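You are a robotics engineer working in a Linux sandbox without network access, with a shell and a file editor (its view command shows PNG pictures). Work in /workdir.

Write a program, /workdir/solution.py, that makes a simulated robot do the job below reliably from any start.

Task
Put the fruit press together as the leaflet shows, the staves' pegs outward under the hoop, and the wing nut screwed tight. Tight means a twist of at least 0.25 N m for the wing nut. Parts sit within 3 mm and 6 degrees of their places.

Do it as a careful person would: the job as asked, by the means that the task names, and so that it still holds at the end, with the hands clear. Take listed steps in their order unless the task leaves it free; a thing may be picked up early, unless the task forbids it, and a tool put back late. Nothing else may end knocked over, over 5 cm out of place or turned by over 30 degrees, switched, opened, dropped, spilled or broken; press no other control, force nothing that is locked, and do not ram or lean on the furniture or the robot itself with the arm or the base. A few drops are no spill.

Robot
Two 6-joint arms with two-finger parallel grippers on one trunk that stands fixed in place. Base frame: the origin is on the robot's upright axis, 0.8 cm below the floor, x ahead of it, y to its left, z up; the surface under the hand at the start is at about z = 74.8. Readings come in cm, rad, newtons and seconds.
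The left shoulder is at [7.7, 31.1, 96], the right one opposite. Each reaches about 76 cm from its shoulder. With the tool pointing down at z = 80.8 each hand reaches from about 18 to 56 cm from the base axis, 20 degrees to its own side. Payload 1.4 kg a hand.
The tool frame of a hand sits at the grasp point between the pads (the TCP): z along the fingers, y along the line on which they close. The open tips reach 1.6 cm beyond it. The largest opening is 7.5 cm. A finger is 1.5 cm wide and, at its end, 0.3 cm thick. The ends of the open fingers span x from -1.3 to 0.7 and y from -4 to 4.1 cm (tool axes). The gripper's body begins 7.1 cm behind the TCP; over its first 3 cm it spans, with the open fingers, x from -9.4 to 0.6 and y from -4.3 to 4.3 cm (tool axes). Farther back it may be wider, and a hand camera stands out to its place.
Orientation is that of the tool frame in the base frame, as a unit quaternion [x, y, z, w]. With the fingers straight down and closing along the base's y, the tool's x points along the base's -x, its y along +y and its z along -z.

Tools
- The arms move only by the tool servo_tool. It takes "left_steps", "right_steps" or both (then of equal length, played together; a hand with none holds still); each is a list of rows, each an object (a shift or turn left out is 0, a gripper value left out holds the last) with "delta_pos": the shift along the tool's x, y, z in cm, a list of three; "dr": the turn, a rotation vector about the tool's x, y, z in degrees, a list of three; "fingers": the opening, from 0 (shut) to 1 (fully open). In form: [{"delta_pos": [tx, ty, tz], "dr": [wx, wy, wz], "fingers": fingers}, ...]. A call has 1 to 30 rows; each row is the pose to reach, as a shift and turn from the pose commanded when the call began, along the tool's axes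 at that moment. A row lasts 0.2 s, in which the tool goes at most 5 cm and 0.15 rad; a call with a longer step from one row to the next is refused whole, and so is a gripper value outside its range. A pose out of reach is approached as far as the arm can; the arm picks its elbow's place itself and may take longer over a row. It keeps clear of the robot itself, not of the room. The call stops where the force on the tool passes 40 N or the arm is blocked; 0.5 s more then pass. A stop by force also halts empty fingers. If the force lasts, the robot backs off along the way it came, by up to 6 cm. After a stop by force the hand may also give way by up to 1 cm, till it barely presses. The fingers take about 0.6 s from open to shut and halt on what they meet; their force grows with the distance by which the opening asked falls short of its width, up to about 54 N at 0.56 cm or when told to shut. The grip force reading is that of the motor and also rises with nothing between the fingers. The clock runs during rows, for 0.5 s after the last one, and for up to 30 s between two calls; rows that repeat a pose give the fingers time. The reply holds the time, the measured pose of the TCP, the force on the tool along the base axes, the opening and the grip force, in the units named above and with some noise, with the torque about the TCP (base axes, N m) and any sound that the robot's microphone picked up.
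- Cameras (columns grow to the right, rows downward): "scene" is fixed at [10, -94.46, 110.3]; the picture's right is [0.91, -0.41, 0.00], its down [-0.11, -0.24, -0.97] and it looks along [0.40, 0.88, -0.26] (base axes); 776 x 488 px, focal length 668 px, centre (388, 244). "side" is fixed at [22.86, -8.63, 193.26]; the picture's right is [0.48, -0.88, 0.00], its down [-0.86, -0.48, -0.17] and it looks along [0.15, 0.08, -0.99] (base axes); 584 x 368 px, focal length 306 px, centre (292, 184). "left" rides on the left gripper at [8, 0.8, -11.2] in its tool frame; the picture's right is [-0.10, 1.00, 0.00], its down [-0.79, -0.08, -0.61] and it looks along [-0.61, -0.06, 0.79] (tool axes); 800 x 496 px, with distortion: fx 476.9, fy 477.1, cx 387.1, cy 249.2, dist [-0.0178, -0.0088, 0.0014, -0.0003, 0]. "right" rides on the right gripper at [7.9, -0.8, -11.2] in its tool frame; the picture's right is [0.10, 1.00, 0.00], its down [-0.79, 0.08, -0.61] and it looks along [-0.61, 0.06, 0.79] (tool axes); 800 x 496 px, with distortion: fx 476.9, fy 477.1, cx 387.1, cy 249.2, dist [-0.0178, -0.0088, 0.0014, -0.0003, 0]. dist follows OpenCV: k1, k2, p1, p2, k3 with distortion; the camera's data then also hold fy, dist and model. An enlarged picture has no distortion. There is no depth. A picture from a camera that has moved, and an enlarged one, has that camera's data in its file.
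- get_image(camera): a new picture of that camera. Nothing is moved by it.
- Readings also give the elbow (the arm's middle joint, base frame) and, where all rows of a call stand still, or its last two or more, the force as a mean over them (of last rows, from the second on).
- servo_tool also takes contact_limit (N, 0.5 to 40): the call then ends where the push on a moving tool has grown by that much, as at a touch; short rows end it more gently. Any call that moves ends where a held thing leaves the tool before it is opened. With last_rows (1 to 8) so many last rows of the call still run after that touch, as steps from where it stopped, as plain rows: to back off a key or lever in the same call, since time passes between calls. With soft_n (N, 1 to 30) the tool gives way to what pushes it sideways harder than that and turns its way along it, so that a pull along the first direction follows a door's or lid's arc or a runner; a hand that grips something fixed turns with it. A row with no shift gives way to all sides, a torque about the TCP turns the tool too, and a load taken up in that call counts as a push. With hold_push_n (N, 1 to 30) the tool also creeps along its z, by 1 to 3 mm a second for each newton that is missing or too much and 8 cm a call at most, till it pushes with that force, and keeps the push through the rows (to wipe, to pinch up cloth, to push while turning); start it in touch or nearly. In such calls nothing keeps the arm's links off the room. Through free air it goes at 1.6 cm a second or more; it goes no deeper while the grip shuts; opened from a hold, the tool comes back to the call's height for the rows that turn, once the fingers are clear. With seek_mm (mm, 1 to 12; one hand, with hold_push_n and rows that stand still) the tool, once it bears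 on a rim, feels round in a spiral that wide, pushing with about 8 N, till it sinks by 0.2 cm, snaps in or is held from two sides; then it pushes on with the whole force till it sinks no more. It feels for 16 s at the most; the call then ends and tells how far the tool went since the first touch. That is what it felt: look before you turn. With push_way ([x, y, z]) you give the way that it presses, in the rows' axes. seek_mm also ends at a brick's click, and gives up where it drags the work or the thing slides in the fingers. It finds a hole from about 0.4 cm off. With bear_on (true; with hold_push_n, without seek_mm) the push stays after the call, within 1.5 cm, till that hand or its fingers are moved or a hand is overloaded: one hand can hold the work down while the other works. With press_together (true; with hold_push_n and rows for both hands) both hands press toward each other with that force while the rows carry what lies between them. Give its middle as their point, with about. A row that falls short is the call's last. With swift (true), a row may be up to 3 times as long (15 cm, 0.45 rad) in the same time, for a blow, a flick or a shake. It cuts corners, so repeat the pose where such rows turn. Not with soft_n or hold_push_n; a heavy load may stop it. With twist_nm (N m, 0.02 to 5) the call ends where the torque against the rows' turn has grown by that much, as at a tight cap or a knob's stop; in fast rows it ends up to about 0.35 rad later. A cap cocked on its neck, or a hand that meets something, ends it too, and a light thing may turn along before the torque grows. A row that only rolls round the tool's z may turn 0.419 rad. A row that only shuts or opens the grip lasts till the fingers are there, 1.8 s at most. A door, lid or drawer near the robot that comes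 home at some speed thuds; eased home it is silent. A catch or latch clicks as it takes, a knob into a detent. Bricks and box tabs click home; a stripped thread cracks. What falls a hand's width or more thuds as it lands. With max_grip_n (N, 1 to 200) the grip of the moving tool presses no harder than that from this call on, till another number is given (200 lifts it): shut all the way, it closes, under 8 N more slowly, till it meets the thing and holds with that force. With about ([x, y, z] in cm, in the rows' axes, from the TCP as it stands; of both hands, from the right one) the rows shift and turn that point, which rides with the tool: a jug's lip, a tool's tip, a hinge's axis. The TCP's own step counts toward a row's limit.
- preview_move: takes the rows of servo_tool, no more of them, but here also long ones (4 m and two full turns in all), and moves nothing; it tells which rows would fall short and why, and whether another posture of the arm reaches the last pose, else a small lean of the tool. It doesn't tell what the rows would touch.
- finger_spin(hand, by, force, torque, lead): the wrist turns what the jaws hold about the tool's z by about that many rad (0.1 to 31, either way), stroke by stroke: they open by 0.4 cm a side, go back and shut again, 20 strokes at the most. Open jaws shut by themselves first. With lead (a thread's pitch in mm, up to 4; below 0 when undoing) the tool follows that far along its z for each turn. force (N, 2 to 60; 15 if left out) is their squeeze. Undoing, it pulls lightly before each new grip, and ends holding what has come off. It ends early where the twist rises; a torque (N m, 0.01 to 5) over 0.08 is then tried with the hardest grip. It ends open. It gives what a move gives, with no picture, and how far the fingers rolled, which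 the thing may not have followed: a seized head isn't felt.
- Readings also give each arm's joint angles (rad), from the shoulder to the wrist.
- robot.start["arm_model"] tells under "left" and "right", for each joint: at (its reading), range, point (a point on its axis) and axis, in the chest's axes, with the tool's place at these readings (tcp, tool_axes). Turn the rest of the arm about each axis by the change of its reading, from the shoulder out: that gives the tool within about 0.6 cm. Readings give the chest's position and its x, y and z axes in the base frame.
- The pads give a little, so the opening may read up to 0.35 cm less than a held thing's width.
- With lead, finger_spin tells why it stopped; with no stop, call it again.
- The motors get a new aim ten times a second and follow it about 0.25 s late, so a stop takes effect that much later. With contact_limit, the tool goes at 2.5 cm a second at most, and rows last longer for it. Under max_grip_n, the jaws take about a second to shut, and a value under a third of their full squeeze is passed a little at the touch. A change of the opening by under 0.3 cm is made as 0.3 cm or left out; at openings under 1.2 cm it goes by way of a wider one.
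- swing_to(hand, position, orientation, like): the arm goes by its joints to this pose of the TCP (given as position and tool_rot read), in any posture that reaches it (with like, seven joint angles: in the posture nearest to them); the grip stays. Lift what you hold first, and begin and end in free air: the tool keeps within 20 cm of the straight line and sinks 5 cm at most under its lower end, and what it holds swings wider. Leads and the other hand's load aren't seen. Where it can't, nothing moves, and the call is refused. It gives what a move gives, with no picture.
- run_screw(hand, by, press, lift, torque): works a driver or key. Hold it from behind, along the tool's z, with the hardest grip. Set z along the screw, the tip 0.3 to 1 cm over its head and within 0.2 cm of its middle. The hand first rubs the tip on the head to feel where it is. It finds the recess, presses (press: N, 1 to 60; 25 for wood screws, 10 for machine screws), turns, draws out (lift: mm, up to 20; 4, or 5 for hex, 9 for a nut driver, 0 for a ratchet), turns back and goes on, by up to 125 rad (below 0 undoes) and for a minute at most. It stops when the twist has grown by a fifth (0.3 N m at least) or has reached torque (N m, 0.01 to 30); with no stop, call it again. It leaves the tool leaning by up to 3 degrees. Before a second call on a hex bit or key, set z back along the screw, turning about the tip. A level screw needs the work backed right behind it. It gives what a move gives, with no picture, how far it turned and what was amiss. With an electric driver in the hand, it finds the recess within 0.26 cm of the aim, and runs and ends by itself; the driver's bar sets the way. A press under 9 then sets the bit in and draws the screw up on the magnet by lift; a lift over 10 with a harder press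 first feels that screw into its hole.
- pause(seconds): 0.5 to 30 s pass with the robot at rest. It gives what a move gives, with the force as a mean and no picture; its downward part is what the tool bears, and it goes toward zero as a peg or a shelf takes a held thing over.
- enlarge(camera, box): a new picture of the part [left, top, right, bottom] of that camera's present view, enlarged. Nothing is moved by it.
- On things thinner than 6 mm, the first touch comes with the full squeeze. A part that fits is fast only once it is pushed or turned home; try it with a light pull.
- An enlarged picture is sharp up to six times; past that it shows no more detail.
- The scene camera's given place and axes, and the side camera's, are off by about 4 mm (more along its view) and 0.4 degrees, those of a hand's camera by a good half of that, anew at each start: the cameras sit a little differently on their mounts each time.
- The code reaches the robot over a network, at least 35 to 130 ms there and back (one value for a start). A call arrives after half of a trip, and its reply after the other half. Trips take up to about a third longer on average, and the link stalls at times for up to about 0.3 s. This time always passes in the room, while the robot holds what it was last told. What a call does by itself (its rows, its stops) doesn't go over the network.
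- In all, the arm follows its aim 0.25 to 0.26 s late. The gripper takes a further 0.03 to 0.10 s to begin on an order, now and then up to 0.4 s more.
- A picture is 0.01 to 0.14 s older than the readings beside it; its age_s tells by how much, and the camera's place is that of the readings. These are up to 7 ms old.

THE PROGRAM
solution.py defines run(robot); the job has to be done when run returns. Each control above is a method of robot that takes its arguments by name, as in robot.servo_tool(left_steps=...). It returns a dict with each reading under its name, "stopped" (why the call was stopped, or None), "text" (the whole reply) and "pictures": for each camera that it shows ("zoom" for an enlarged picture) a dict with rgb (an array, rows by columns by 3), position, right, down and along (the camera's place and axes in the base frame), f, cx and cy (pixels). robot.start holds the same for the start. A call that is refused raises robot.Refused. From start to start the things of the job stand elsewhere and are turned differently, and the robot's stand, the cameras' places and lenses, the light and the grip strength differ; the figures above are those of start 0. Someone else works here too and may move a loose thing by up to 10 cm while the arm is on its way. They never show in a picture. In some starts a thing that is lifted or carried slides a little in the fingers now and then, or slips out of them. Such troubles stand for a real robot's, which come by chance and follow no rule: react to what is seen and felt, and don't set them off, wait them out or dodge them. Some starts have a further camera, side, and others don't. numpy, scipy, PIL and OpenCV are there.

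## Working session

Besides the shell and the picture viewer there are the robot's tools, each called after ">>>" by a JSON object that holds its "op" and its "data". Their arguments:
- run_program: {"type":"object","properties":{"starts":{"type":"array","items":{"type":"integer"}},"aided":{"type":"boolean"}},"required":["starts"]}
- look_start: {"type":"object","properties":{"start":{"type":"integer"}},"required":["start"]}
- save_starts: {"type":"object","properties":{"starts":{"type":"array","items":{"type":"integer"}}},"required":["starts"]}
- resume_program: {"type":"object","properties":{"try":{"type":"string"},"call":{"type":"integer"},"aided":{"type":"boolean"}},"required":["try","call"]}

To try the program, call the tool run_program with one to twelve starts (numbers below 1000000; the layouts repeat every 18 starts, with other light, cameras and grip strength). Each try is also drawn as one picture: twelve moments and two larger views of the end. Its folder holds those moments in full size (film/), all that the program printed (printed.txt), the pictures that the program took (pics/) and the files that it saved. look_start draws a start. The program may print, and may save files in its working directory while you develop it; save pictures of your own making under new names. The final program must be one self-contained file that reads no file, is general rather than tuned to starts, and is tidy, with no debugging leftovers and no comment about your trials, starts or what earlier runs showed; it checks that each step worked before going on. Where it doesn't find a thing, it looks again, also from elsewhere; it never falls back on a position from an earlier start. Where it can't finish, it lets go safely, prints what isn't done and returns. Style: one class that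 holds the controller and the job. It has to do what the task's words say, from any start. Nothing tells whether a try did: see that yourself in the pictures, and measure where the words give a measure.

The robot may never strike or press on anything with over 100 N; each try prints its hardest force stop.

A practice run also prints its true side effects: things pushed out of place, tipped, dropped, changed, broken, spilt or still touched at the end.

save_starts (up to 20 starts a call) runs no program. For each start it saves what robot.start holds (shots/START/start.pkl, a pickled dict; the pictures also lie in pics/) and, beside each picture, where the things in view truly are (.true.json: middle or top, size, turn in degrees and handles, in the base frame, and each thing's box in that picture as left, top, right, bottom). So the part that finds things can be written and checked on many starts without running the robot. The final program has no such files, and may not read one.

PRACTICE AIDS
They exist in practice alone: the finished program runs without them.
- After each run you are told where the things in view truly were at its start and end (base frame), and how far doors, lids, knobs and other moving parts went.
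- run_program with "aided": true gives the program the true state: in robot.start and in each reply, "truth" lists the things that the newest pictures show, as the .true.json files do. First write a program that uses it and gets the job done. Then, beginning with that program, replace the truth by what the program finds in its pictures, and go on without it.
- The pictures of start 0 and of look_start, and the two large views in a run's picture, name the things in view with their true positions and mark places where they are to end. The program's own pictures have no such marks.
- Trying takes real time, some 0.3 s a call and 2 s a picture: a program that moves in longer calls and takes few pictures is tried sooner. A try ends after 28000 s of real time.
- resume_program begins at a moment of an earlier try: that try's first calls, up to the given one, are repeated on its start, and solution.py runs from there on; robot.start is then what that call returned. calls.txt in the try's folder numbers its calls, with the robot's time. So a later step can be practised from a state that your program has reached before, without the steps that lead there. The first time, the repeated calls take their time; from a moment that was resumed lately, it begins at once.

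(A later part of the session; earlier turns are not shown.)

```bash
cd /workdir && cat src/a_head.py src/e_arm.py src/f_state.py
```

```text
"""Assembles the fruit press as its leaflet shows.

Lengths are in cm and angles in rad. Poses are 4 x 4 matrices in the base frame, lifted so that
the table top is at z = 0. The parts are known by their shapes, whose edges are fitted to the
pictures; one Kalman filter keeps track of the parts, the cameras and the errors of the arms.
"""
import itertools
from types import SimpleNamespace

import cv2
import numpy as np
from scipy import ndimage
from scipy.spatial import ConvexHull
from scipy.spatial.transform import Rotation

X, Y, UP = np.eye(3)
DEG = np.pi / 180


# ---------------------------------------------------------------- poses

def length(vectors):
    return np.sqrt(np.einsum("...i,...i", vectors, vectors))


def unit(vectors):
    vectors = np.asarray(vectors, float)
    return vectors / (length(vectors)[..., None] + 1e-12)


def crossing(vector):
    """The matrix that takes the cross product with a vector."""
    x, y, z = vector
    return np.array([[0, -z, y], [z, 0, -x], [-y, x, 0]])


def rot(vector):
    return cv2.Rodrigues(np.array(vector, float))[0]


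def rotvec(matrix):
    return Rotation.from_matrix(matrix).as_rotvec()


def pose(position=(0, 0, 0), rotation=np.eye(3)):
    result = np.eye(4)
    result[:3, :3], result[:3, 3] = rotation, position
    return result


def turn(angle, axis=UP):
    return pose(rotation=rot(np.multiply(axis, angle)))


def facing(position, z, y):
    """The pose with this z axis whose y axis is nearest to y."""
    x = unit(np.cross(y, z))
    return pose(position, np.c_[x, np.cross(unit(z), x), unit(z)])


def inverse(frame):
    return np.linalg.inv(frame)


def apply(frame, points):
    return np.asarray(points, float) @ frame[:3, :3].T + frame[:3, 3]


def raised(frame, height):
    return pose(UP * height) @ frame


def nudged(frame, step):
    """The frame shifted by step[:3] and turned about its own origin by step[3:]."""
    return pose(frame[:3, 3] + step[:3], rot(step[3:]) @ frame[:3, :3])


def difference(frame, origin):
    """The step that nudges origin onto frame."""
    return np.r_[frame[:3, 3] - origin[:3, 3], rotvec(frame[:3, :3] @ origin[:3, :3].T)]


def lever(offset):
    """Turns the step of a frame into that of a point which rides on it at this offset."""
    result = np.eye(6)
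    result[:3, 3:] = -crossing(offset)
    return result


def apart(first, second):
    """Distance and angle between poses."""
    cosine = ((first[..., :3, :3] * second[..., :3, :3]).sum((-1, -2)) - 1) / 2
    return length(first[..., :3, 3] - second[..., :3, 3]), np.arccos(np.clip(cosine, -1, 1))


def heading(vector):
    return np.arctan2(vector[1], vector[0])


def circle(count):
    return np.arange(count) * 2 * np.pi / count


def level(angle):
    return np.array([np.cos(angle), np.sin(angle), 0])


def spread_out(points, gap):
    """Indices of some of the points, such that none is farther than gap from a chosen one."""
    chosen, distances = [], np.full(len(points), np.inf)
    while distances.max() > gap:
        chosen.append(distances.argmax())
        distances = np.minimum(distances, length(points - points[chosen[-1]]))
    return np.array(chosen)


# ---------------------------------------------------------------- arms

JOINTS = [0, 1, 3, 4, 5, 6]
FINGER_FRONT = 0.64
# Cuts through a finger: the tool's z, the x of the finger's back edge, and its thickness.
FINGER = np.array([(-6.3, -9.3, 2.23), (-5.6, -9.2, 2.42), (-4.6, -5.4, 2.06),
                   (-1.0, -2.79, 0.59), (1.2, -1.3, 0.24), (1.72, -0.61, 0.24)])
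FULL_GAP = 7.5
HAND_CORNERS = np.array([(x, side * y, z, 1) for side in (-1, 1) for x, y, z in (
    (0.6, 0, 1.6), (-1, 0, 1.5), (0.6, 4.5, -5.8), (-9.4, 4.5, -5.6), (10, 1.5, -12))])
TRUNK = (-10, 17), both(45), (-17.5, -10.5)


def make_chain(model):
    """The joints of an arm in the chest's axes, and the rods that stand for its links."""
    points, axes = np.array(model["point"])[JOINTS], unit(np.array(model["axis"])[JOINTS])
    tool = pose(model["tcp"], Rotation.from_matrix(np.array(model["tool_axes"]).T).as_matrix())
    twists = np.zeros((6, 4, 4))
    for twist, point, axis in zip(twists, points, axes):
        twist[:3, :3], twist[:3, 3] = crossing(axis), np.cross(point, axis)
    wrist = points[5] + axes[5] * (axes[5] @ (points[4] - points[5]))
    crook = points[2] + rot(-0.55 * axes[2]) @ unit(points[3] - points[2]) * 8
    rods = [(0, points[0] - UP * 4, points[1], 5.0), (1, points[1], points[2], 4.5),
            (2, points[2], crook, 4.5), (2, crook, points[3], 3.8),
            (3, points[3], points[4], 3.5), (3, wrist, 1.6 * points[4] - 0.6 * wrist, 3.6)]
    rods += [(5, apply(tool, start), apply(tool, end), radius) for start, end, radius in (
        ((-4.4, 0, -16), (-4.4, 0, -10), 3.6), ((-1, 0, -11.7), (7, 0, -11.7), 1.2),
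        ((8.8, -0.8, -12.2), (8.8, 0.8, -12.2), 1.8))]
    return SimpleNamespace(points=points, axes=axes, tool=tool, twists=twists, wrist=wrist, rods=rods,
                           at=np.array(model["at"])[JOINTS], limits=np.array(model["range"])[JOINTS])


def link_moves(chain, joints):
    """How each link has moved from where the chain has it; for any number of postures."""
    angles = (joints - chain.at)[..., None, None]
    moves = np.eye(4) + np.sin(angles) * chain.twists \
        + (1 - np.cos(angles)) * (chain.twists @ chain.twists)
    for k in range(1, 6):
        moves[..., k, :, :] = moves[..., k - 1, :, :] @ moves[..., k, :, :]
    return moves


def forward(chain, joints):
    return link_moves(chain, joints)[..., 5, :, :] @ chain.tool


def moved(moves, points):
    return np.einsum("...ij,...j->...i", moves[..., :3, :3], points) + moves[..., :3, 3]


def joint_lines(chain, moves):
    return moved(moves, chain.points), np.einsum("...ij,...j->...i", moves[..., :3, :3], chain.axes)


def jacobian(chain, joints):
    """The tool's step for a turn of each joint."""
    moves = link_moves(chain, joints)
    points, axes = joint_lines(chain, moves)
    return np.c_[np.cross(axes, apply(moves[5], chain.tool[:3, 3]) - points), axes].T


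def weight_torques(chain, joints, weights=None):
    """Joint torques (N m) from weights (link, kg, point); by default from the arm's own."""
    if weights is None:
        middles = (chain.points[1:] + chain.points[:-1]) / 2
        weights = [(1, 1.47, middles[1]), (2, 0.98, middles[2]), (3, 0.47, middles[3]),
                   (4, 0.4, chain.points[5]), (5, 0.7, apply(chain.tool, (-4.4, 0, -10)))]
    moves = link_moves(chain, joints)
    points, axes = joint_lines(chain, moves)
    return sum(-0.0981 * mass * (np.arange(6) <= link)
               * np.cross(axes, moved(moves[..., [link], :, :], point) - points)[..., 2]
               for link, mass, point in weights)


def angle_about(axis, start, end):
    """The angle about an axis that takes one vector to another."""
    along = (axis * start).sum(-1) * (axis * end).sum(-1)
    return np.arctan2((axis * np.cross(start, end)).sum(-1), (start * end).sum(-1) - along)


def turned(vectors, axis, angles):
    along = axis * (vectors @ axis)[..., None]
    return along + np.cos(angles)[..., None] * (vectors - along) \
        + np.sin(angles)[..., None] * np.cross(axis, vectors)


def backward(chain, tools):
    """The joint angles for any number of tool poses, whether within the limits or not."""
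    points, axes, hinge = chain.points, chain.axes, chain.axes[1]
    move = tools @ inverse(chain.tool)
    wrist = moved(move, chain.wrist) - points[0]
    swing = angle_about(axes[0], chain.wrist - points[0], wrist)
    wrist, fifth, sixth = (turned(vector, axes[0], -swing) for vector in (
        wrist, move[..., :3, :3] @ axes[4], move[..., :3, :3] @ axes[5]))
    across = unit(np.cross(hinge, sixth)) * np.sign(axes[4] @ np.cross(hinge, axes[5]))
    pitch = angle_about(hinge, axes[4], across)
    reach = wrist + points[0] - points[1] - turned(chain.wrist - points[3], hinge, pitch)
    upper, fore = points[2] - points[1], points[3] - points[2]
    cosine = (length(reach) ** 2 - upper @ upper - fore @ fore) / (2 * length(upper) * length(fore))
    elbow = np.arccos(np.clip(cosine, -1, 1)) - angle_about(hinge, upper, fore)
    shoulder = angle_about(hinge, upper + turned(fore, hinge, elbow), reach)
    return chain.at + np.stack([swing, shoulder, elbow, pitch - shoulder - elbow,
                                angle_about(across, turned(axes[5], hinge, pitch), sixth),
                                angle_about(sixth, across, fifth)], -1)


def slack(chain, joints):
    """How far postures are from the joints' limits, a straight elbow and the robot's body."""
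    room = np.minimum(joints - chain.limits[:, 0], chain.limits[:, 1] - joints).min(-1)
    room = np.minimum(room, np.minimum((joints[..., 2] - 0.5) / 2, 2.78 - joints[..., 2]))
    close = (room > 0) & (joints[..., 2] > 1.3)
    corners = (forward(chain, joints[close]) @ HAND_CORNERS.T).swapaxes(-1, -2)[..., :3]
    shoulder = distance_to([column(0, (-8, 8))], corners - chain.points[0])
    body = np.minimum(distance_to([block(*TRUNK)], corners) - 0.7, shoulder - 8)
    room[close] = np.minimum(room[close], body.min(-1) / 12)
    return room


def gripper_shape(gap, side):
    inner = gap / 2 + 0.06
    solids = [loft([[(back, k * inner, z), (FINGER_FRONT, k * inner, z),
                     (FINGER_FRONT, k * (inner + thick), z), (back, k * (inner + thick), z)]
                    for z, back, thick in FINGER], BLACK) for k in (-1, 1)]
    solids += [box((-9.4, 0.1), both(4.3), (-9, -7.6), BLACK),
               box((-0.6, FINGER_FRONT), (-side * (inner + 2), side * (3.39 - inner)),
                   (-7.1, -6.35), BLACK)]
    return make_shape(solids, 0.12)


def finger_balls():
    """Balls (x, y, z, radius) that fill a finger whose pad is at y = 0."""
    balls = []
    for z in (1.5, 1.1, 0.6, 0, -0.7, -1.5, -2.4, -3.5, -4.7, -6):
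        back, thick = (np.interp(z, FINGER[:, 0], FINGER[:, k]) for k in (1, 2))
        radius = thick / 2 + 0.03
        count = int((FINGER_FRONT - back) / (thick + 0.5)) + 2
        balls += [(x, radius, z, radius)
                  for x in np.linspace(back + 0.7 * radius, FINGER_FRONT - 0.7 * radius, count)]
    return np.array(balls)


FINGER_BALLS = finger_balls()
PALM_BALLS = [(x, y, -8.2, 1.7) for x in (-8.2, -4.4, -0.6) for y in (-3.2, -1.1, 1.1, 3.2)]


def arm_balls(chain, joints, gap, carried):
    """Middles and radii of balls that fill an arm, in the chest's axes, for a list of postures."""
    finger = FINGER_BALLS + (0, gap / 2, 0, 0)
    hand = np.vstack([finger, finger * (1, -1, 1, 1), PALM_BALLS])
    if carried is not None:
        hand = np.vstack([hand, np.pad(carried, ((0, 0), (0, 1)))])
    groups = [(5, apply(chain.tool, hand[:, :3]), hand[:, 3])]
    for link, start, end, radius in chain.rods[1:]:
        count = int(length(end - start) / radius) + 2
        groups.append((link, np.linspace(start, end, count), np.full(count, radius)))
    moves = link_moves(chain, joints).swapaxes(-1, -2)
    middles = [points @ moves[:, link, :3, :3] + moves[:, link, 3:, :3] for link, points, _ in groups]
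    return np.concatenate(middles, 1), np.concatenate([radii for _, _, radii in groups])


def along(path, stations):
    """Points of a path at fractional indices."""
    return np.stack([np.interp(stations, np.arange(len(path)), track) for track in path.T], -1)


def straight(frames):
    """Poses on straight lines through frames, without the first."""
    poses = []
    for start, end in zip(frames, frames[1:]):
        step = difference(end, start)
        count = int(length(step[:3]) / 1.5 + length(step[3:]) / 0.15) + 1
        poses += [nudged(start, step * (k + 1) / count) for k in range(count)]
    return np.array(poses)


def row_counts(tools):
    """How many rows the tool needs from each pose to the next."""
    distance, angle = apart(tools[..., 1:, :, :], tools[..., :-1, :, :])
    return np.maximum(distance / 4.5, angle / 0.14)


def paced(chain, commands, pace, rest):
    """Rows along commands that speed up to pace, slow down and then rest."""
    gone = np.r_[0, np.cumsum(row_counts(forward(chain, commands)) + 1e-9)]
    speeds = [1]
    while pace * sum(speeds) < gone[-1] or len(speeds) < 2:
        ramp = np.arange(1, len(speeds) + 2)
        speeds = np.minimum(np.minimum(ramp / 1.5, (ramp[::-1] - 0.5) / 3), 1)
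    times = np.r_[np.cumsum(speeds) / sum(speeds), np.ones(rest)] * gone[-1]
    return along(commands, np.interp(times, gone, np.arange(len(gone))))


# ---------------------------------------------------------------- the job

TABLE_HEIGHT = 74.3
FRICTION = np.array([0.009, 0.023, 0.015, 0.020, 0.009, 0.014])
STIFFNESS = np.array([80, 80, 80, 10, 10, 10])
PLAY = np.array([1, 1.5, 2, 3, 3, 3]) * 1e-3
FOUND = 0.5
HOVER = 4.5
FIRST_SPACE = np.array([(-99, -60, 10), (45, 60, 199)])
CARRY_COST = 4
SHIFT = np.array([0.3, 0.3, 0.03, 0.005, 0.005, 0.05])
SLIDE = np.array([0.2, 0.02, 0.2, 0.003, 0.05, 0.003])
DROP = np.array([0.15, 0.15, 0.2, 0.03, 0.03, 0.03])


def seats_for(kind, frames, depth, entry=(0, 0, 0)):
    """Places in the pan. A part goes down so deep into its seat and comes from entry's side."""
    return [SimpleNamespace(kind=kind, local=frame, depth=depth, entry=entry) for frame in frames]


def round_spindle(count, position):
    return [turn(angle) @ pose(position) for angle in circle(count)]


LEAFLET_STEPS = [
    seats_for(PLATE, round_spindle(2, PLATE_MIDDLE + FLOOR * UP), 1.4, (0, 2.5, 1)),
    seats_for(BLOCK, round_spindle(2, (1.9, 0, 6.4)), 2.2, (2, 0, 1)),
    seats_for(DRILLED, [pose(10.2 * UP)], 6.6),
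    seats_for(STAVE, round_spindle(8, (0, -5.84, 8)), 1.4, (0, -2.5, 1)),
    seats_for(HOOP, [pose(10.88 * UP)], 2.9),
    seats_for(DISC, round_spindle(12, 12.6 * UP), 3.0)]
NUT_SEATS = seats_for(NUT, round_spindle(12, 15.75 * UP), 0.75)
NUT_HOME, FIRST_STROKE, NUT_TWIST = 14.7, 0.8, 0.7


def over(frame, entry=(0, 0, 0), height=HOVER):
    """A site: the way down to a pose, which may be entered from beside (in the part's axes)."""
    return np.array([raised(frame, height) @ pose(entry), raised(frame, height), frame])


def upright(thing):
    return (thing.pose @ thing.kind.twins)[:, 2, 2].max() > 0.95


def sliding(shift):
    return np.array([pose(part * shift) for part in np.linspace(0, 1, 7)[1:]])


def swivels(thing):
    """Pushes of a fingertip that turn a long part by one of its ends."""
    middle = thing.pose[:3, 3] * (1, 1, 0)
    outline = apply(thing.pose, thing.kind.outline) - middle
    main = np.linalg.svd(outline * (1, 1, 0))[2][0]
    for axis, angle in itertools.product((main, -main), (0.7, -0.7, 1, -1, 1.3, -1.3)):
        half, way = (outline @ axis).max(), np.cross(UP, axis) * np.sign(angle)
        end, pivot = outline[outline @ axis > half - 1.6], pose(middle - 0.5 * half * axis)
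        touch = middle + (half - 0.9) * axis + ((end @ way).min() - 0.2) * way + 0.8 * end[:, 2].mean() * UP
        moves = np.array([pivot @ turn(part) @ inverse(pivot) for part in np.linspace(0, angle, 7)[1:]])
        tips = [touch - 1.8 * way, touch, *moved(moves, touch)]
        yield SimpleNamespace(tips=tips + [tips[-1] - 1.5 * unit(tips[-1] - tips[-2])],
                              moves=moves, force=np.zeros(3))


def pulls(thing, toward):
    """Pushes of a fingertip that draw a part along: on its top, or inside the hoop."""
    for distance, swerve in itertools.product((9, 6, 3), (0, 0.4, -0.4, 0.8, -0.8)):
        way, touch, press = rot(swerve * UP) @ toward, thing.pose[:3, 3].copy(), 6
        touch[2] = apply(thing.pose, thing.kind.outline)[:, 2].max()
        if thing.kind is HOOP:
            touch, press = touch + 5.2 * way - UP, 0
        tips = [touch + 1.5 * UP, touch, *moved(sliding(distance * way), touch)]
        yield SimpleNamespace(tips=tips + [tips[-1] + 1.5 * UP], moves=sliding(distance * way),
                              force=0.4 * press * way - press * UP)


def cheapest_chain(costs, starts, goals):
    """The cheapest carries, as (site, grip) for each taking and putting, with their total cost.

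    costs is by site and grip; the first sites are the starts and the next ones the goals.
    """
    totals, layers, best = np.where(np.arange(len(costs)) < starts, 0, np.inf), [], (np.inf, [])
    for _ in range(4):
        taking = totals[:, None] + costs
        putting = taking.min(0) + costs + CARRY_COST
        layers.append((taking.argmin(0), putting.argmin(1)))
        totals = putting.min(1)
        site, steps = starts + totals[starts:starts + goals].argmin(), []
        if totals[site] < best[0]:
            best = totals[site], steps
            for sources, grips in reversed(layers):
                steps[:0] = [(sources[grips[site]], grips[site]), (site, grips[site])]
                site = steps[0][0]
    return best


class Stuck(Exception):
    """The job can't go on."""


def among(thing, things):
    return any(thing is other for other in things)


class Press:
    """The controller and the job."""

    # ------------------------------------------------------------ what is known

    def __init__(self, robot):
        self.robot, self.reply = robot, robot.start
        self.chance = np.random.default_rng(0)
        self.nodes, self.things, self.cameras = [], [], {}
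        self.doubt = np.zeros((0, 0))
        self.chest = pose(robot.start["chest position"], np.array(robot.start["chest axes"]).T)
        self.arms = [self.make_arm("left", -1), self.make_arm("right", 1)]
        for name, picture in robot.start["pictures"].items():
            if name not in self.cameras:
                self.cameras[name] = self.add(raised(camera_pose(picture), -TABLE_HEIGHT), None,
                                              [0.6] * 3 + [0.008] * 3)
        heights = [node.slot.start + 2 for node in self.nodes
                   if node.parent is None and node.local.ndim == 2]
        self.doubt[np.ix_(heights, heights)] += 0.8 ** 2
        self.trunk = SimpleNamespace(pose=self.arms[0].base.local, kind=make_kind(
            "trunk", BLACK, [box(*TRUNK, BLACK)], [block(*TRUNK)], spacing=5))
        self.table_tones = dict.fromkeys(self.cameras, np.array([2.96, -0.15, -0.23], np.float32))
        for kind in [PAN, RACK, LEAFLET, DRILLED, HOOP, DISC, NUT] + [PLATE, BLOCK] * 2 + [STAVE] * 8:
            self.things.append(self.add(np.eye(4), None, np.ones(6), kind=kind, lost=True, fit=None,
                                        unseen=0, fumbled=0, peg=0, leeway=0.72))
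        self.pan, self.table = self.things[0], np.zeros(CELLS[:2])
        self.middle = (CORNER + CELL * CELLS / 2) * (1, 1, 0)
        self.space = self.middle + FIRST_SPACE
        self.read(robot.start)

    def make_arm(self, name, side):
        """An arm, with the ways in which it may truly stand otherwise than it reads."""
        start = self.robot.start
        chain = make_chain(start["arm_model"][name])
        arm = SimpleNamespace(
            name=name, side=side, chain=chain, joints=chain.at, command=chain.at, in_step=True,
            gap=-1.0, load=None, links=[], force=np.zeros(3), friction=np.outer((-1, 1), FRICTION),
            base=self.add(raised(self.chest, -TABLE_HEIGHT), None, [0.8, 0.5, 0.5, 0.008, 0.015, 0.008]),
            offsets=self.add(np.zeros(6), None, [0.012] * 3 + [0.045] * 3),
            flex=self.add(np.array([0, 0.04, 0.1, 0.4, 0.5, 0]) * DEG, None,
                          np.array([0.001, 0.04, 0.08, 0.3, 0.4, 0.1]) * DEG),
            play=self.add(np.zeros(6), None, PLAY))
        for link, begin, end, radius in chain.rods:
            span = -0.8 * radius, length(end - begin) + 0.8 * radius
            kind = make_kind("link", BLACK, [lathe([(radius, z) for z in span], 8, BLACK)],
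                             [column(radius, span)], spacing=3)
            arm.links.append(SimpleNamespace(kind=kind, link=link,
                                             local=facing(begin, end - begin, (0.3, 0.5, 0.8))))
        mount = inverse(self.reading(start, name)) @ camera_pose(start["pictures"][name])
        arm.camera = self.cameras[name] = self.add(mount, arm, [0.2] * 3 + [0.004] * 3)
        return arm

    def add(self, local, parent, spread, **more):
        """Adds six unknowns to the filter: a pose against a parent, or a plain vector."""
        first = len(self.doubt)
        node = SimpleNamespace(local=local, parent=parent, slot=slice(first, first + 6), **more)
        self.nodes.append(node)
        self.doubt = np.pad(self.doubt, (0, 6))
        self.loosen(node, spread)
        return node

    def loosen(self, node, spread, about=None):
        """Allows that a node has moved by about so much; it turns about a point of its parent."""
        shifts = np.diag(spread) if about is None else lever(node.local[:3, 3] - about) * spread
        self.doubt[node.slot, node.slot] += shifts @ shifts.T

    def attach(self, thing, parent, frame, spread):
        """Starts afresh on a thing: it is at frame and moves with parent."""
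        self.doubt[thing.slot], self.doubt[:, thing.slot] = 0, 0
        thing.parent, thing.unseen = parent, 0
        thing.local = frame if parent is None else inverse(parent.pose) @ frame
        self.loosen(thing, spread)
        self.locate(thing)

    def locate(self, node):
        """Works out a node's pose, and how that depends on the unknowns."""
        frame, node.slopes = np.eye(4), np.zeros((6, len(self.doubt)))
        if node.parent is not None:
            frame = node.parent.pose
            node.slopes = lever(frame[:3, :3] @ node.local[:3, 3]) @ node.parent.slopes
        node.slopes[:, node.slot] = np.kron(np.eye(2), frame[:3, :3])
        node.pose = frame @ node.local

    def bend(self, arm, joints):
        """By how much the joints truly stand beyond their readings."""
        return arm.offsets.local + arm.play.local + arm.flex.local * weight_torques(arm.chain, joints)

    def refresh(self):
        for arm in self.arms:
            self.locate(arm.base)
            base, joints = arm.base.pose, arm.joints + self.bend(arm, arm.joints)
            moves = base @ link_moves(arm.chain, joints)
            arm.pose = moves[5] @ arm.chain.tool
            for link in arm.links:
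                link.pose = moves[link.link] @ link.local
            by_joint = np.kron(np.eye(2), base[:3, :3]) @ jacobian(arm.chain, joints)
            arm.slopes = lever(arm.pose[:3, 3] - base[:3, 3]) @ arm.base.slopes
            arm.slopes[:, arm.offsets.slot] = arm.slopes[:, arm.play.slot] = by_joint
            arm.slopes[:, arm.flex.slot] = by_joint * weight_torques(arm.chain, arm.joints)
        for node in [*self.cameras.values(), *self.things]:
            self.locate(node)

    @staticmethod
    def reading(reply, name):
        return pose(reply[name + "_position"],
                    Rotation.from_quat(reply[name + "_tool_rot"]).as_matrix())

    def read(self, reply):
        """Takes over the readings of a reply."""
        self.reply = reply
        for arm in self.arms:
            joints = backward(arm.chain, inverse(self.chest) @ self.reading(reply, arm.name))
            kept, arm.joints = np.exp(-np.abs(joints - arm.joints).max() / 0.6), joints
            arm.play.local = arm.play.local * kept
            self.doubt[arm.play.slot] *= kept
            self.doubt[:, arm.play.slot] *= kept
            self.loosen(arm.play, PLAY * np.sqrt(1 - kept ** 2))
            if abs(reply[arm.name + "_width"] - arm.gap) > 0.015:
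                arm.gap = reply[arm.name + "_width"]
                arm.kind = SimpleNamespace(shape=gripper_shape(arm.gap, arm.side), size=15,
                                           blocks=[block((-9.4, 0.7), both(6), (-9, 1.7))])
        self.refresh()

    def of_kind(self, kind):
        return [thing for thing in self.things if thing.kind is kind]

    def known(self):
        """The things whose places are known."""
        return [thing for thing in self.things
                if not thing.lost and not (thing.parent is self.pan and self.pan.lost)]

    def scenery(self, *left_out):
        """All that may stand in the way, the robot included."""
        things = self.known() + [self.trunk]
        things += [body for arm in self.arms if not among(arm, left_out) for body in [arm] + arm.links]
        return [thing for thing in things if not among(thing, left_out)]

    # ------------------------------------------------------------ seeing

    def in_front_of(self, camera, *left_out):
        return self.scenery(camera.parent, *left_out) + [camera.parent] * bool(camera.parent)

    def view_of(self, name, picture):
        view = make_view(picture)
        tone = table_tone(view.image)
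        if tone is not None:
            self.table_tones[name] = tone
        return self.posed(altered(view, camera=self.cameras[name], table=self.table_tones[name],
                                  reply=self.reply))

    def posed(self, view):
        """Notes in a view where its camera and the robot's links are."""
        view.pose = view.camera.pose
        view.robot = [altered(body) for body in self.in_front_of(view.camera, *self.things)]
        return view

    def picture(self, name):
        return self.view_of(name, self.robot.get_image(camera=name)["pictures"][name])

    def close_up(self, name, point, height):
        """An enlarged view, some cm high, about a point; None where the camera can't see that."""
        whole = self.robot.start["pictures"][name]
        size = np.array(whole["rgb"].shape[1::-1])
        lens = SimpleNamespace(pose=self.cameras[name].pose, f=whole["f"], size=size,
                               centre=np.array([whole["cx"], whole["cy"]]))
        pixel, depth = project(lens, point)
        if depth < 5 or not inside(lens, pixel):
            return None
        half = size * np.clip(height * lens.f / depth / size[1], 1 / 6, 0.9) / 2
        middle = np.clip(pixel, half, size - half)
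        window = np.rint(np.r_[middle - half, middle + half]).astype(int).tolist()
        return self.view_of(name, self.robot.enlarge(camera=name, box=window)["pictures"]["zoom"])

    def draw(self, view, *left_out):
        view.pose = view.camera.pose
        return render(view, self.in_front_of(view.camera, *left_out), blank(view))

    def against(self, thing, camera):
        """The doubt about a thing's pose against a camera, and how it is tied to the unknowns."""
        slopes = thing.slopes - lever(thing.pose[:3, 3] - camera.pose[:3, 3]) @ camera.slopes
        return slopes @ self.doubt @ slopes.T + np.diag([1e-4] * 3 + [1e-7] * 3), self.doubt @ slopes.T

    def match(self, view, thing, edges):
        """Fits a thing's edges in a view, as far off as the filter allows."""
        view.pose = view.camera.pose
        doubt, ties = self.against(thing, view.camera)
        return altered(fit_edges(view, thing.pose, edges, doubt), doubt=doubt, ties=ties)

    def learn(self, fit):
        """The filter's update for a fit."""
        gain = fit.ties @ inverse(np.eye(6) + fit.information @ fit.doubt)
        change, settled = gain @ fit.pull, gain @ fit.information @ fit.ties.T
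        self.doubt -= (settled + settled.T) / 2
        for node in self.nodes:
            step = change[node.slot]
            node.local = nudged(node.local, step) if node.local.ndim == 2 else node.local + step
        self.refresh()

    def observe(self, view, last=None):
        """Learns from all that shows in a view. Each thing gets its fit, or None if it is hidden."""
        for rough in (True, True, False):
            drawing, fits = self.draw(view), []
            shown = [(thing, visible_edges(view, drawing, thing)) for thing in self.known()]
            shown.sort(key=lambda pair: (pair[0] is last, -len(pair[1].points)))
            before = self.doubt.copy()
            for thing, edges in shown:
                thing.fit = self.match(view, thing, edges) if len(edges.points) > 20 else None
                if thing.fit and thing.fit.support > FOUND:
                    self.learn(thing.fit)
                    fits.append(length(thing.fit.step[:3]) + 4 * length(thing.fit.step[3:]))
            if not rough or max(fits, default=0) < 0.5:
                break
            self.doubt += 0.15 * (before - self.doubt)
        for thing, _ in shown:
            if thing.fit and thing.fit.weight > 0.15:
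                thing.unseen = thing.unseen + 1 if thing.fit.support < 0.3 else 0
        self.posed(view)
        self.note("   fits", [(t.kind.name[:3], round(float(t.fit.support), 2), round(float(t.fit.weight), 2)) for t, _ in shown if t.fit and t.parent is None and (t is self.pan or t.fit.support < 0.5)], level=3)  # DEV
        self.debug(view)  # DEV
```

```bash
cd /workdir && cat src/g_motion.py src/h_find.py
```

```text
    # ------------------------------------------------------------ moving

    def postures(self, arm, tools):
        """The joint readings at which the tool truly has these poses."""
        joints = backward(arm.chain, inverse(arm.base.pose) @ tools)
        return joints - self.bend(arm, joints - arm.offsets.local)

    def tools(self, arm, joints):
        return arm.base.pose @ forward(arm.chain, joints + self.bend(arm, joints))

    def clearance(self, arm, joints, gap, obstacles, carried=None):
        """For each posture, the room around the arm and what it carries (points in tool axes)."""
        middles, radii = arm_balls(arm.chain, joints + self.bend(arm, joints), gap, carried)
        middles = apply(arm.base.pose, middles)
        distances = np.minimum(middles - self.space[0], self.space[1] - middles).min(-1)
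        low, high = middles.min((0, 1)), middles.max((0, 1))
        for thing in obstacles:
            origin, reach = thing.pose[:3, 3], thing.kind.size + 4
            if length(np.clip(origin, low, high) - origin) < reach + 4:
                near = length(middles - origin) < reach + radii
                if near.any():
                    distances[near] = np.minimum(distances[near], distance_to(
                        thing.kind.blocks, apply(inverse(thing.pose), middles[near])))
        return (distances - radii).min(1)

    def room(self, arm, joints):
        """The clearance of an arm as it now is, with its load, at these postures."""
        carried = apply(arm.load.local, arm.load.kind.outline) if arm.load else None
        return self.clearance(arm, joints, arm.gap, self.scenery(arm, arm.load), carried)

    def play(self, arm, commands, gap=None, **options):
        """Sends joint commands as rows. Tells whether the arm did them all."""
        for first in range(0, len(commands), 20):
            chunk = commands[first:first + 20]
            rows = [{"delta_pos": step[:3, 3].tolist(), "dr": (rotvec(step[:3, :3]) / DEG).tolist()}
                    for step in inverse(forward(arm.chain, arm.command)) @ forward(arm.chain, chunk)]
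            if gap is not None:
                rows[0]["fingers"] = float(np.clip(gap / FULL_GAP, 0, 1))
            self.read(self.robot.servo_tool(**{arm.name + "_steps": rows}, **options))
            arm.command = chunk[-1]
            self.trace(arm, chunk)  # DEV
            if self.reply["stopped"] or "out of reach" in self.reply["text"]:
                self.note("STOPPED", self.reply["stopped"], [l for l in self.reply["text"].splitlines() if "reach" in l], arm.joints.round(2), level=0)  # DEV
                for each in self.arms:
                    each.command, each.in_step = each.joints, False
                return False
        return True

    def sag(self, arm, joints):
        """What the command has to add so that the arm bears its load and exerts its force."""
        torques = np.zeros_like(joints) + 0.01 * arm.force @ jacobian(arm.chain, arm.joints)[:3]
        if arm.load:
            weight = 5, arm.load.kind.mass, apply(arm.chain.tool, arm.load.local[:3, 3])
            torques -= weight_torques(arm.chain, joints, [weight])
        return torques / STIFFNESS

    def follow(self, arm, path, pace=1.0, rest=2, free=True, **options):
        """Goes through postures, with each joint's command ahead by its friction.

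        The friction is learnt from where moves through free air end.
        """
        path = np.vstack([arm.joints, path])
        fine = along(path, np.linspace(0, len(path) - 1, 24 * len(path)))
        sag = self.sag(arm, fine)
        leads = [np.clip(arm.command - arm.joints - sag[0], *arm.friction)]
        for step in np.diff(fine, axis=0):
            leads.append(np.clip(leads[-1] + 15 * step, *arm.friction))
        commands = np.vstack([arm.command, fine + sag + leads])
        commands = np.clip(commands, *(arm.chain.limits + (0.005, -0.005)).T)
        done = self.play(arm, paced(arm.chain, commands, pace, rest), **options)
        if done and free and rest:
            arm.friction += 0.2 * (leads[-1] == arm.friction) * np.clip(fine[-1] - arm.joints, -0.01, 0.01)
            arm.in_step &= np.abs(fine[-1] - arm.joints).max() < 0.04
        self.note("   follow", arm.name, ((arm.joints - fine[-1]) * 1000).round(0), (leads[-1] * 1000).round(0), (arm.pose - self.tools(arm, fine[-1]))[:3, 3].round(2), level=3)  # DEV
        return done

    def line(self, arm, *tools):
        """The postures along straight lines from where the tool is through these poses."""
        return self.postures(arm, straight([arm.pose, *tools]))

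    def get_in_step(self, arm):
        """After a stop the commanded pose isn't known; a swing in free air sets it anew."""
        if not arm.in_step:
            joints = arm.joints + self.sag(arm, arm.joints)
            self.note('swing', arm.name)  # DEV
            target = self.chest @ forward(arm.chain, joints)
            try:
                self.read(self.robot.swing_to(
                    hand=arm.name, position=target[:3, 3].tolist(),
                    orientation=Rotation.from_matrix(target[:3, :3]).as_quat().tolist(),
                    like=self.reply[arm.name + "_joint angles"]))
            except self.robot.Refused as error:
                self.note("swing refused", error)  # DEV
                return
            arm.command, arm.in_step = joints, not self.reply["stopped"]

    def route(self, arm, goal):
        """A short path to a posture that keeps well clear of everything, or None."""
        ends = np.array([arm.joints, goal])
        low, high = (arm.chain.limits + (0.05, -0.05)).T
        rooms, places = self.room(arm, ends), forward(arm.chain, ends)
        lifts = [backward(arm.chain, np.array([raised(place, h) for h in (0, 4, 8, 13, 20)]))
                 for place in places]
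        vias = np.array(list(itertools.product(*lifts)))
        stations = np.concatenate([np.linspace(k, k + 1, n, endpoint=False)
                                   for k, n in enumerate((7, 16, 7))])
        for noise in (None, 0, 0.25, 0.2, 0.12, 0.3, 0.12, 0.06):
            if noise:
                vias = best[1:3] + noise * self.chance.normal(size=(30, 2, 6)) * self.chance.random((30, 2, 1))
                vias[0] = best[1:3]
            paths = np.array([[ends[0], *np.clip(pair, np.maximum(low, (-9, -9, 0.6, -9, 0, -9)), high), goal]
                              for pair in (vias[:1] if noise is None else vias)])
            joints = np.array([along(path, stations) for path in paths])
            room = self.room(arm, joints.reshape(-1, 6)).reshape(len(paths), -1)
            tools = forward(arm.chain, joints)
            distance, angle = apart(tools[:, :, None], places)
            wanted = np.minimum((0.8 * rooms + 0.15 * (distance + 10 * angle)).min(2), 3)
            lack = np.maximum(wanted - room, 0).max(1)
            choice = np.argmin(row_counts(tools).sum(1) + 15 * lack + 30 * lack ** 2)
            best = paths[choice]
            if lack[choice] < (0.01 if noise is None else 0.3):
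                break
        self.note("   route", noise, lack[choice].round(2), room[choice].min().round(2), rooms.round(1), level=3)  # DEV
        return best[1:] if room[choice].min() > min(rooms.min() - 0.3, 0.8) else None

    def travel(self, arm, goal, **options):
        self.get_in_step(arm)
        path = self.route(arm, goal)
        return path is not None and self.follow(arm, path, **options)

    def set_gap(self, arm, gap, rows=3, **options):
        return self.play(arm, np.tile(arm.command, (rows, 1)), gap, **options)

    def relax(self, arm):
        """Takes the strain off an arm, so that it doesn't spring when it lets go."""
        self.play(arm, paced(arm.chain, np.array([arm.command, arm.joints]), 0.5, 0))

    def foot(self, arm):
        """The point at the table's level about which an arm swings."""
        return apply(arm.base.pose, arm.chain.points[0]) * (1, 1, 0)

    def nearer_arm(self, frame):
        return min(self.arms, key=lambda arm: length(frame[:3, 3] - self.foot(arm)))

    def other(self, arm):
        return self.arms[arm is self.arms[0]]

    def viewpoints(self, arm, point, distances):
        """Postures in which the hand's camera sees a point past the fingers, and their costs."""
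        tools = np.array([pose(point) @ turn(azimuth) @ turn(np.pi - slant, X) @ pose(-UP * distance)
                          for azimuth in circle(16) for slant in (0.2, 0.45, 0.7, 0.95)
                          for distance in distances])
        tools = (tools[:, None] @ np.array([turn(roll) for roll in circle(16)])
                 @ turn(-0.27, X) @ inverse(arm.camera.local)).reshape(-1, 4, 4)
        joints = self.postures(arm, tools)
        good = (slack(arm.chain, joints) > 0.08) & (tools[:, 2, 3] > 19) & (tools[:, 0, 3] > 24)
        good &= (joints[:, 1] > -0.9) & (joints[:, 2] < 2.5) & (tools[:, 1, 3] * -arm.side < 58)
        return joints[good], 3 * (1 + tools[good, 2, 2]) + 0.04 * length(tools[good, :3, 3] - point)

    def go_to_best(self, arm, joints, costs, **options):
        """Travels to the cheapest of some postures that has room."""
        joints = joints[np.argsort(costs)[:120]]
        return len(joints) and any(self.travel(arm, goal, **options)
                                   for goal in joints[self.room(arm, joints) > 3][:3])

    def park(self, arm):
        """Takes an arm aside and up, with its camera on the pan."""
        joints, _ = self.viewpoints(arm, apply(self.pan.pose, 8 * UP), (45, 53, 61))
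        home = np.array([30, -44 * arm.side, 34])
        costs = length(self.tools(arm, joints)[:, :3, 3] - home) + 4 * np.abs(joints[:, 5])
        costs += 50 * (self.clearance(arm, joints, arm.gap, []) < 3)
        if length(joints[costs < costs.min() + 5] - arm.joints).min() > 0.1:
            self.go_to_best(arm, joints, costs, rest=0)

    def look(self, arm, point, earlier=(), distance=33):
        """A view of a point by a hand's camera, from another posture than the earlier ones."""
        joints, costs = self.viewpoints(arm, point, (distance, distance + 6, distance + 12))
        costs += 0.6 * length(joints - arm.joints)
        for posture in earlier:
            costs += 3 * np.exp(-length(joints - posture) ** 2)
        self.go_to_best(arm, joints, costs, gap=None if arm.load else FULL_GAP)
        return self.picture(arm.name)

    # ------------------------------------------------------------ finding

    def prepare(self, views, *left_out):
        """Draws into views all that is known, so that a search attends to the rest."""
        known = [thing for thing in self.known() if not among(thing, left_out)]
        for view in views:
            view.drawing = render(view, view.robot + known, blank(view))

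    def guesses(self, kind, views, stances, spread, count):
        """Likely poses of a kind in prepared views, the best first, each with the views it is in."""
        top = np.nanmin([np.max([apply(stance, kind.outline)[:, 2] for stance in stances]) + 1, 16])
        volume, guesses = volume_of(kind.stuff, views, self.table > -12, top), []
        for frame in guesses_for(kind, volume, stances, count):
            near = [chosen for guess, chosen in guesses if apart(guess.pose, frame)[0] < 3]
            chosen = near[0] if near else best_views(SimpleNamespace(kind=kind, pose=frame), views, 5)
            guesses.append((try_out(kind, frame, chosen, spread), chosen))
        return sorted(guesses, key=lambda pair: -pair[0].merit)

    def search(self, kind, views, stances):
        """Looks in views for the lost things of a kind, in these stances."""
        lost = [thing for thing in self.of_kind(kind) if thing.lost]
        if not lost or not stances:
            return
        self.prepare(views)
        anyhow, wanted = np.isnan(stances[0][2, 3]), len(lost)
        spread = np.diag([0.6] * 3 + [0.15] * 3 if anyhow else
                         [0.7, 0.7, 0.3, 0.02, 0.02, min(0.25, 1.2 / kind.size)])
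        for guess, chosen in self.guesses(kind, views, stances, spread, 3 * wanted + 6 + 14 * anyhow):
            self.note("  guess", kind.name, guess.pose[:3, 3].round(1), round(heading(guess.pose[:, 0]) / DEG), guess.pose[2, :3].round(1), round(guess.support, 2), round(guess.merit, 2), level=2)  # DEV
            if lost and 0.38 < guess.support < 0.7 and self.has_room(guess):
                guess = try_around(kind, guess.pose, chosen, spread)
                self.note("  guess better", kind.name, guess.pose[:3, 3].round(1), round(heading(guess.pose[:, 0]) / DEG), guess.pose[2, :3].round(1), round(guess.support, 2), round(guess.merit, 2), level=2)  # DEV
            if lost and guess.support > FOUND and guess.merit > 0.08 and self.has_room(guess):
                thing = lost.pop(0)
                self.attach(thing, self.pan if self.in_pan(guess) else None, guess.pose, spread.diagonal() / 2)
                thing.lost, thing.peg = False, 0
                thing.support = guess.support, guess.merit  # DEV
        if len(lost) < wanted:
            self.search(kind, views, stances)

    def doubled(self, thing):
        return any(other is not thing and not other.lost and apart(thing.pose, other.pose)[0] < 1.8
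                   for other in self.of_kind(thing.kind))

    def has_room(self, guess):
        others = self.scenery(*self.arms)
        return not self.doubled(guess) and not any(overlaps(guess, other) for other in others)

    def turns_of(self, thing, views, count):
        """Fits of a thing turned to some directions, beginning with its present one."""
        self.prepare(views, thing)
        views, spread = best_views(thing, views, 8 // count + 5), np.diag([0.3, 0.3, 0.2, 0.02, 0.02, 0.15])
        return [try_out(thing.kind, thing.pose @ turn(angle), views, spread) for angle in circle(count)]

    def check_spout(self, views):
        """Tells from views which way the pan's spout points."""
        pan, best = self.pan, max(self.turns_of(self.pan, views, 16), key=lambda guess: guess.merit)
        pan.local = pan.local @ turn(heading((inverse(pan.pose) @ best.pose)[:, 0]))
        self.loosen(pan, [0, 0, 0, 0, 0, 0.05])
        self.refresh()

    def check_peg(self, stave, views):
        """Weighs up on which side views show a stave's peg, and turns the stave round if need be."""
        own, other = self.turns_of(stave, views, 2)
        stave.peg = min(stave.peg, 1) + own.peg - other.peg
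        self.note("  peg", round(own.peg, 2), round(other.peg, 2), round(stave.peg, 2), level=int(stave.peg > 0))  # DEV
        if stave.peg < 0:
            stave.local, stave.peg = stave.local @ turn(np.pi), -stave.peg
            self.refresh()

    def find_fingers(self, arm, view):
        """Learns from the fingers' outline how a camera sits on its hand."""
        edges = visible_edges(view, self.draw(view), arm)
        keep = ~edges.own.all(1) & (edges.points[:, 2] > -4.6)
        fit = self.match(view, arm, altered(edges, **{
            key: getattr(edges, key)[keep] for key in ("points", "across", "stuffs", "own")}))
        self.note("  fingers", arm.name, round(fit.support, 2), arm.camera.local[:3, 3].round(2), level=2)  # DEV
        if fit.support > FOUND:
            self.learn(fit)

    def find_pan(self, view):
        """Finds the pan in a view, however far off it was thought to be. Tells if it is known."""
        pan = self.pan
        self.observe(view)
        if not pan.lost and (not pan.fit or pan.fit.support > 0.65):
            return True
        self.prepare([view], pan)
        spread = np.diag([1, 1, 0.7, 0.05, 0.05, 0.25])
        guesses = [try_around(PAN, guess.pose, [view], spread)
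                   for guess, _ in self.guesses(PAN, [view], turned_round(PAN.rests, 5), spread, 9)[:2]]
        guess = max(guesses, key=lambda guess: guess.merit, default=None)
        self.note("  pan guess", guess and (guess.pose[:3, 3].round(1), round(guess.support, 2)), pan.pose[:3, 3].round(1))  # DEV
        if guess and guess.support > FOUND:
            if pan.lost:
                self.attach(pan, None, pose(guess.pose[:3, 3] * (1, 1, 0)), [3, 3, 0.01, 0.001, 0.001, 0])
                pan.lost = False
            self.take_over(view, guess.pose)
            self.observe(view)
        return not pan.lost

    def take_over(self, view, frame):
        """Learns that a view shows the pan at frame: the camera is off, or the pan has been moved."""
        pan, rough = self.pan, np.diag([4.0] * 3 + [0] * 3)
        step = np.r_[frame[:3, 3] - pan.pose[:3, 3], 0, 0, 0]
        if step @ np.linalg.solve(np.eye(6) + rough @ self.against(pan, view.camera)[0], rough @ step) > 12:
            self.loosen(pan, [5, 5, 0, 0, 0, 0])
        pan.local = pan.local @ turn((heading((inverse(pan.pose) @ frame)[:, 0]) + np.pi / 8)
                                     % (np.pi / 4) - np.pi / 8)
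        self.loosen(pan, [0, 0, 0, 0, 0, 0.15])
        doubt, ties = self.against(pan, view.camera)
        self.learn(SimpleNamespace(information=rough, pull=rough @ step, doubt=doubt, ties=ties))

    def circle_round(self, arm, point, count):
        """Views of a point from several postures, one after the other."""
        self.park(self.other(arm))
        earlier = []
        for _ in range(count):
            yield self.look(arm, point, earlier)
            earlier.append(arm.joints)

    def sweep(self, arm, earlier=()):
        """Views of an arm's half of the table, each of what the views before it show least."""
        self.park(self.other(arm))
        spots = SPOTS + 4 * UP
        ahead, aside, _ = np.moveaxis(spots - self.middle, -1, 0)
        wanted = 4.0 * (np.abs(ahead + 2) < 24) * (np.abs(arm.side * aside + 30) < 30) * (spots[..., 0] > 16)
        for _ in range(12):
            self.prepare(earlier)
            wanted = np.maximum(wanted - sum(in_sight(view, spots)[1] for view in earlier), 0)
            lack = ndimage.gaussian_filter(wanted ** 2, 6 / CELL)
            if lack.max() < 0.5:
                break
            spot = spots.reshape(-1, 3)[lack.argmax()]
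            wanted -= 0.5 * (length(spots - spot) < 8)
            earlier = [self.look(arm, spot + self.chance.uniform(-2, 2, 3), [arm.joints])]
            self.note("  sweep", arm.name, spot[:2].round(), lack.max().round(1), level=2)  # DEV
            yield from earlier

    def from_outside(self, points):
        """Views of points by the cameras that stand in the room."""
        for name in sorted(self.cameras.keys() - {arm.name for arm in self.arms}):
            yield from filter(None, (self.close_up(name, point, 32) for point in points))

    def observed(self, views):
        result = []
        for view in views:
            self.observe(view)
            result.append(view)
        return result

    def review(self, views):
        """Goes over views again, for the sake of the things that were found in them."""
        now = self.reply
        for view in views:
            self.read(view.reply)
            self.observe(view)
        self.read(now)

    def overview(self):
        for arm in self.arms:
            self.park(arm)
        return self.observed(self.from_outside([self.middle + (0, y, 4) for y in (0, -32, 32)]))

    def survey(self):
        """Learns the arms' errors on the pan, then finds all other things."""
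        pan, start = self.pan, self.robot.start["pictures"]
        for arm in self.arms:
            self.find_fingers(arm, self.view_of(arm.name, start[arm.name]))
        first = (self.view_of(name, start[name]) for name in ("scene", "side") if name in start)
        if not any(map(self.find_pan, itertools.chain(first, *map(self.sweep, self.arms)))):
            raise Stuck("the pan can't be found")
        self.middle, views = pan.pose[:3, 3], []
        self.space = self.middle + FIRST_SPACE
        for arm in self.arms[::-1]:
            for view in self.circle_round(arm, apply(pan.pose, UP * 4), 5):
                self.find_fingers(arm, view)
                self.find_pan(view)
                if not views:
                    self.check_spout([view])
                views.append(view)
        for arm in self.arms:
            views += self.observed(self.sweep(arm, views))
        views += self.overview()
        self.check_spout(views)
        self.review(views)
        self.prepare(views)
        self.table = table_top(views)
        self.keep("survey", views)  # DEV
        for kind in (RACK, LEAFLET, STAVE, DRILLED, BLOCK, PLATE, HOOP, DISC, NUT, RACK):
            self.search(kind, views, turned_round(kind.rests[:1], kind.size))
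        self.review(views)
        for stave in self.of_kind(STAVE):
            self.check_peg(stave, views)
        edges = SPOTS[0, self.table[cell_of(self.middle)[0]] > -1, 1]
        self.space[0, 1:] = min(self.space[0, 1], *edges), -0.4
        self.space[1, 1] = max(self.space[1, 1], *edges)

    def find_lost(self):
        """Finds the parts that aren't where they were thought. Tells whether there were any."""
        parts = [thing for thing in self.things if len(thing.kind.grips.gaps)]
        for part in parts:
            steady = part.parent is None or part.parent is self.pan and not self.pan.unseen
            part.lost |= steady and (part.unseen > 1 + bool(part.parent) or self.doubled(part))
        lost = [part for part in parts if part.lost]
        for part in lost:
            if part.lost:
                self.find_again(part)
        return bool(lost)

    def find_again(self, thing):
        """Looks for a lost part around its last place, then from elsewhere and all over."""
        kind, arm, point, views = thing.kind, self.nearer_arm(thing.pose), thing.pose[:3, 3] * (1, 1, 0.3), []
        self.note("LOOK FOR", kind.name, point.round(), thing.unseen, level=0)  # DEV
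        tours = [self.circle_round(arm, point, 3), self.circle_round(self.other(arm), point, 2)]
        for tour in tours * bool(point.any()) + [self.sweep(arm), self.sweep(self.other(arm))]:
            views += self.observed(tour) + self.observed(self.from_outside([point]))
            self.keep("look", views)  # DEV
            for stances in (kind.rests[:1], kind.rests[1:]):
                self.search(kind, views, turned_round(stances, kind.size))
            if not thing.lost:
                self.review(best_views(thing, views, 4))
                if kind is STAVE:
                    self.check_peg(thing, views)
                self.note("  found", thing.pose[:3, 3].round(1), thing.pose[2, :3].round(2), np.round(thing.support, 2), level=0)  # DEV
                return
        raise Stuck(f"a {kind.name} can't be found")
```

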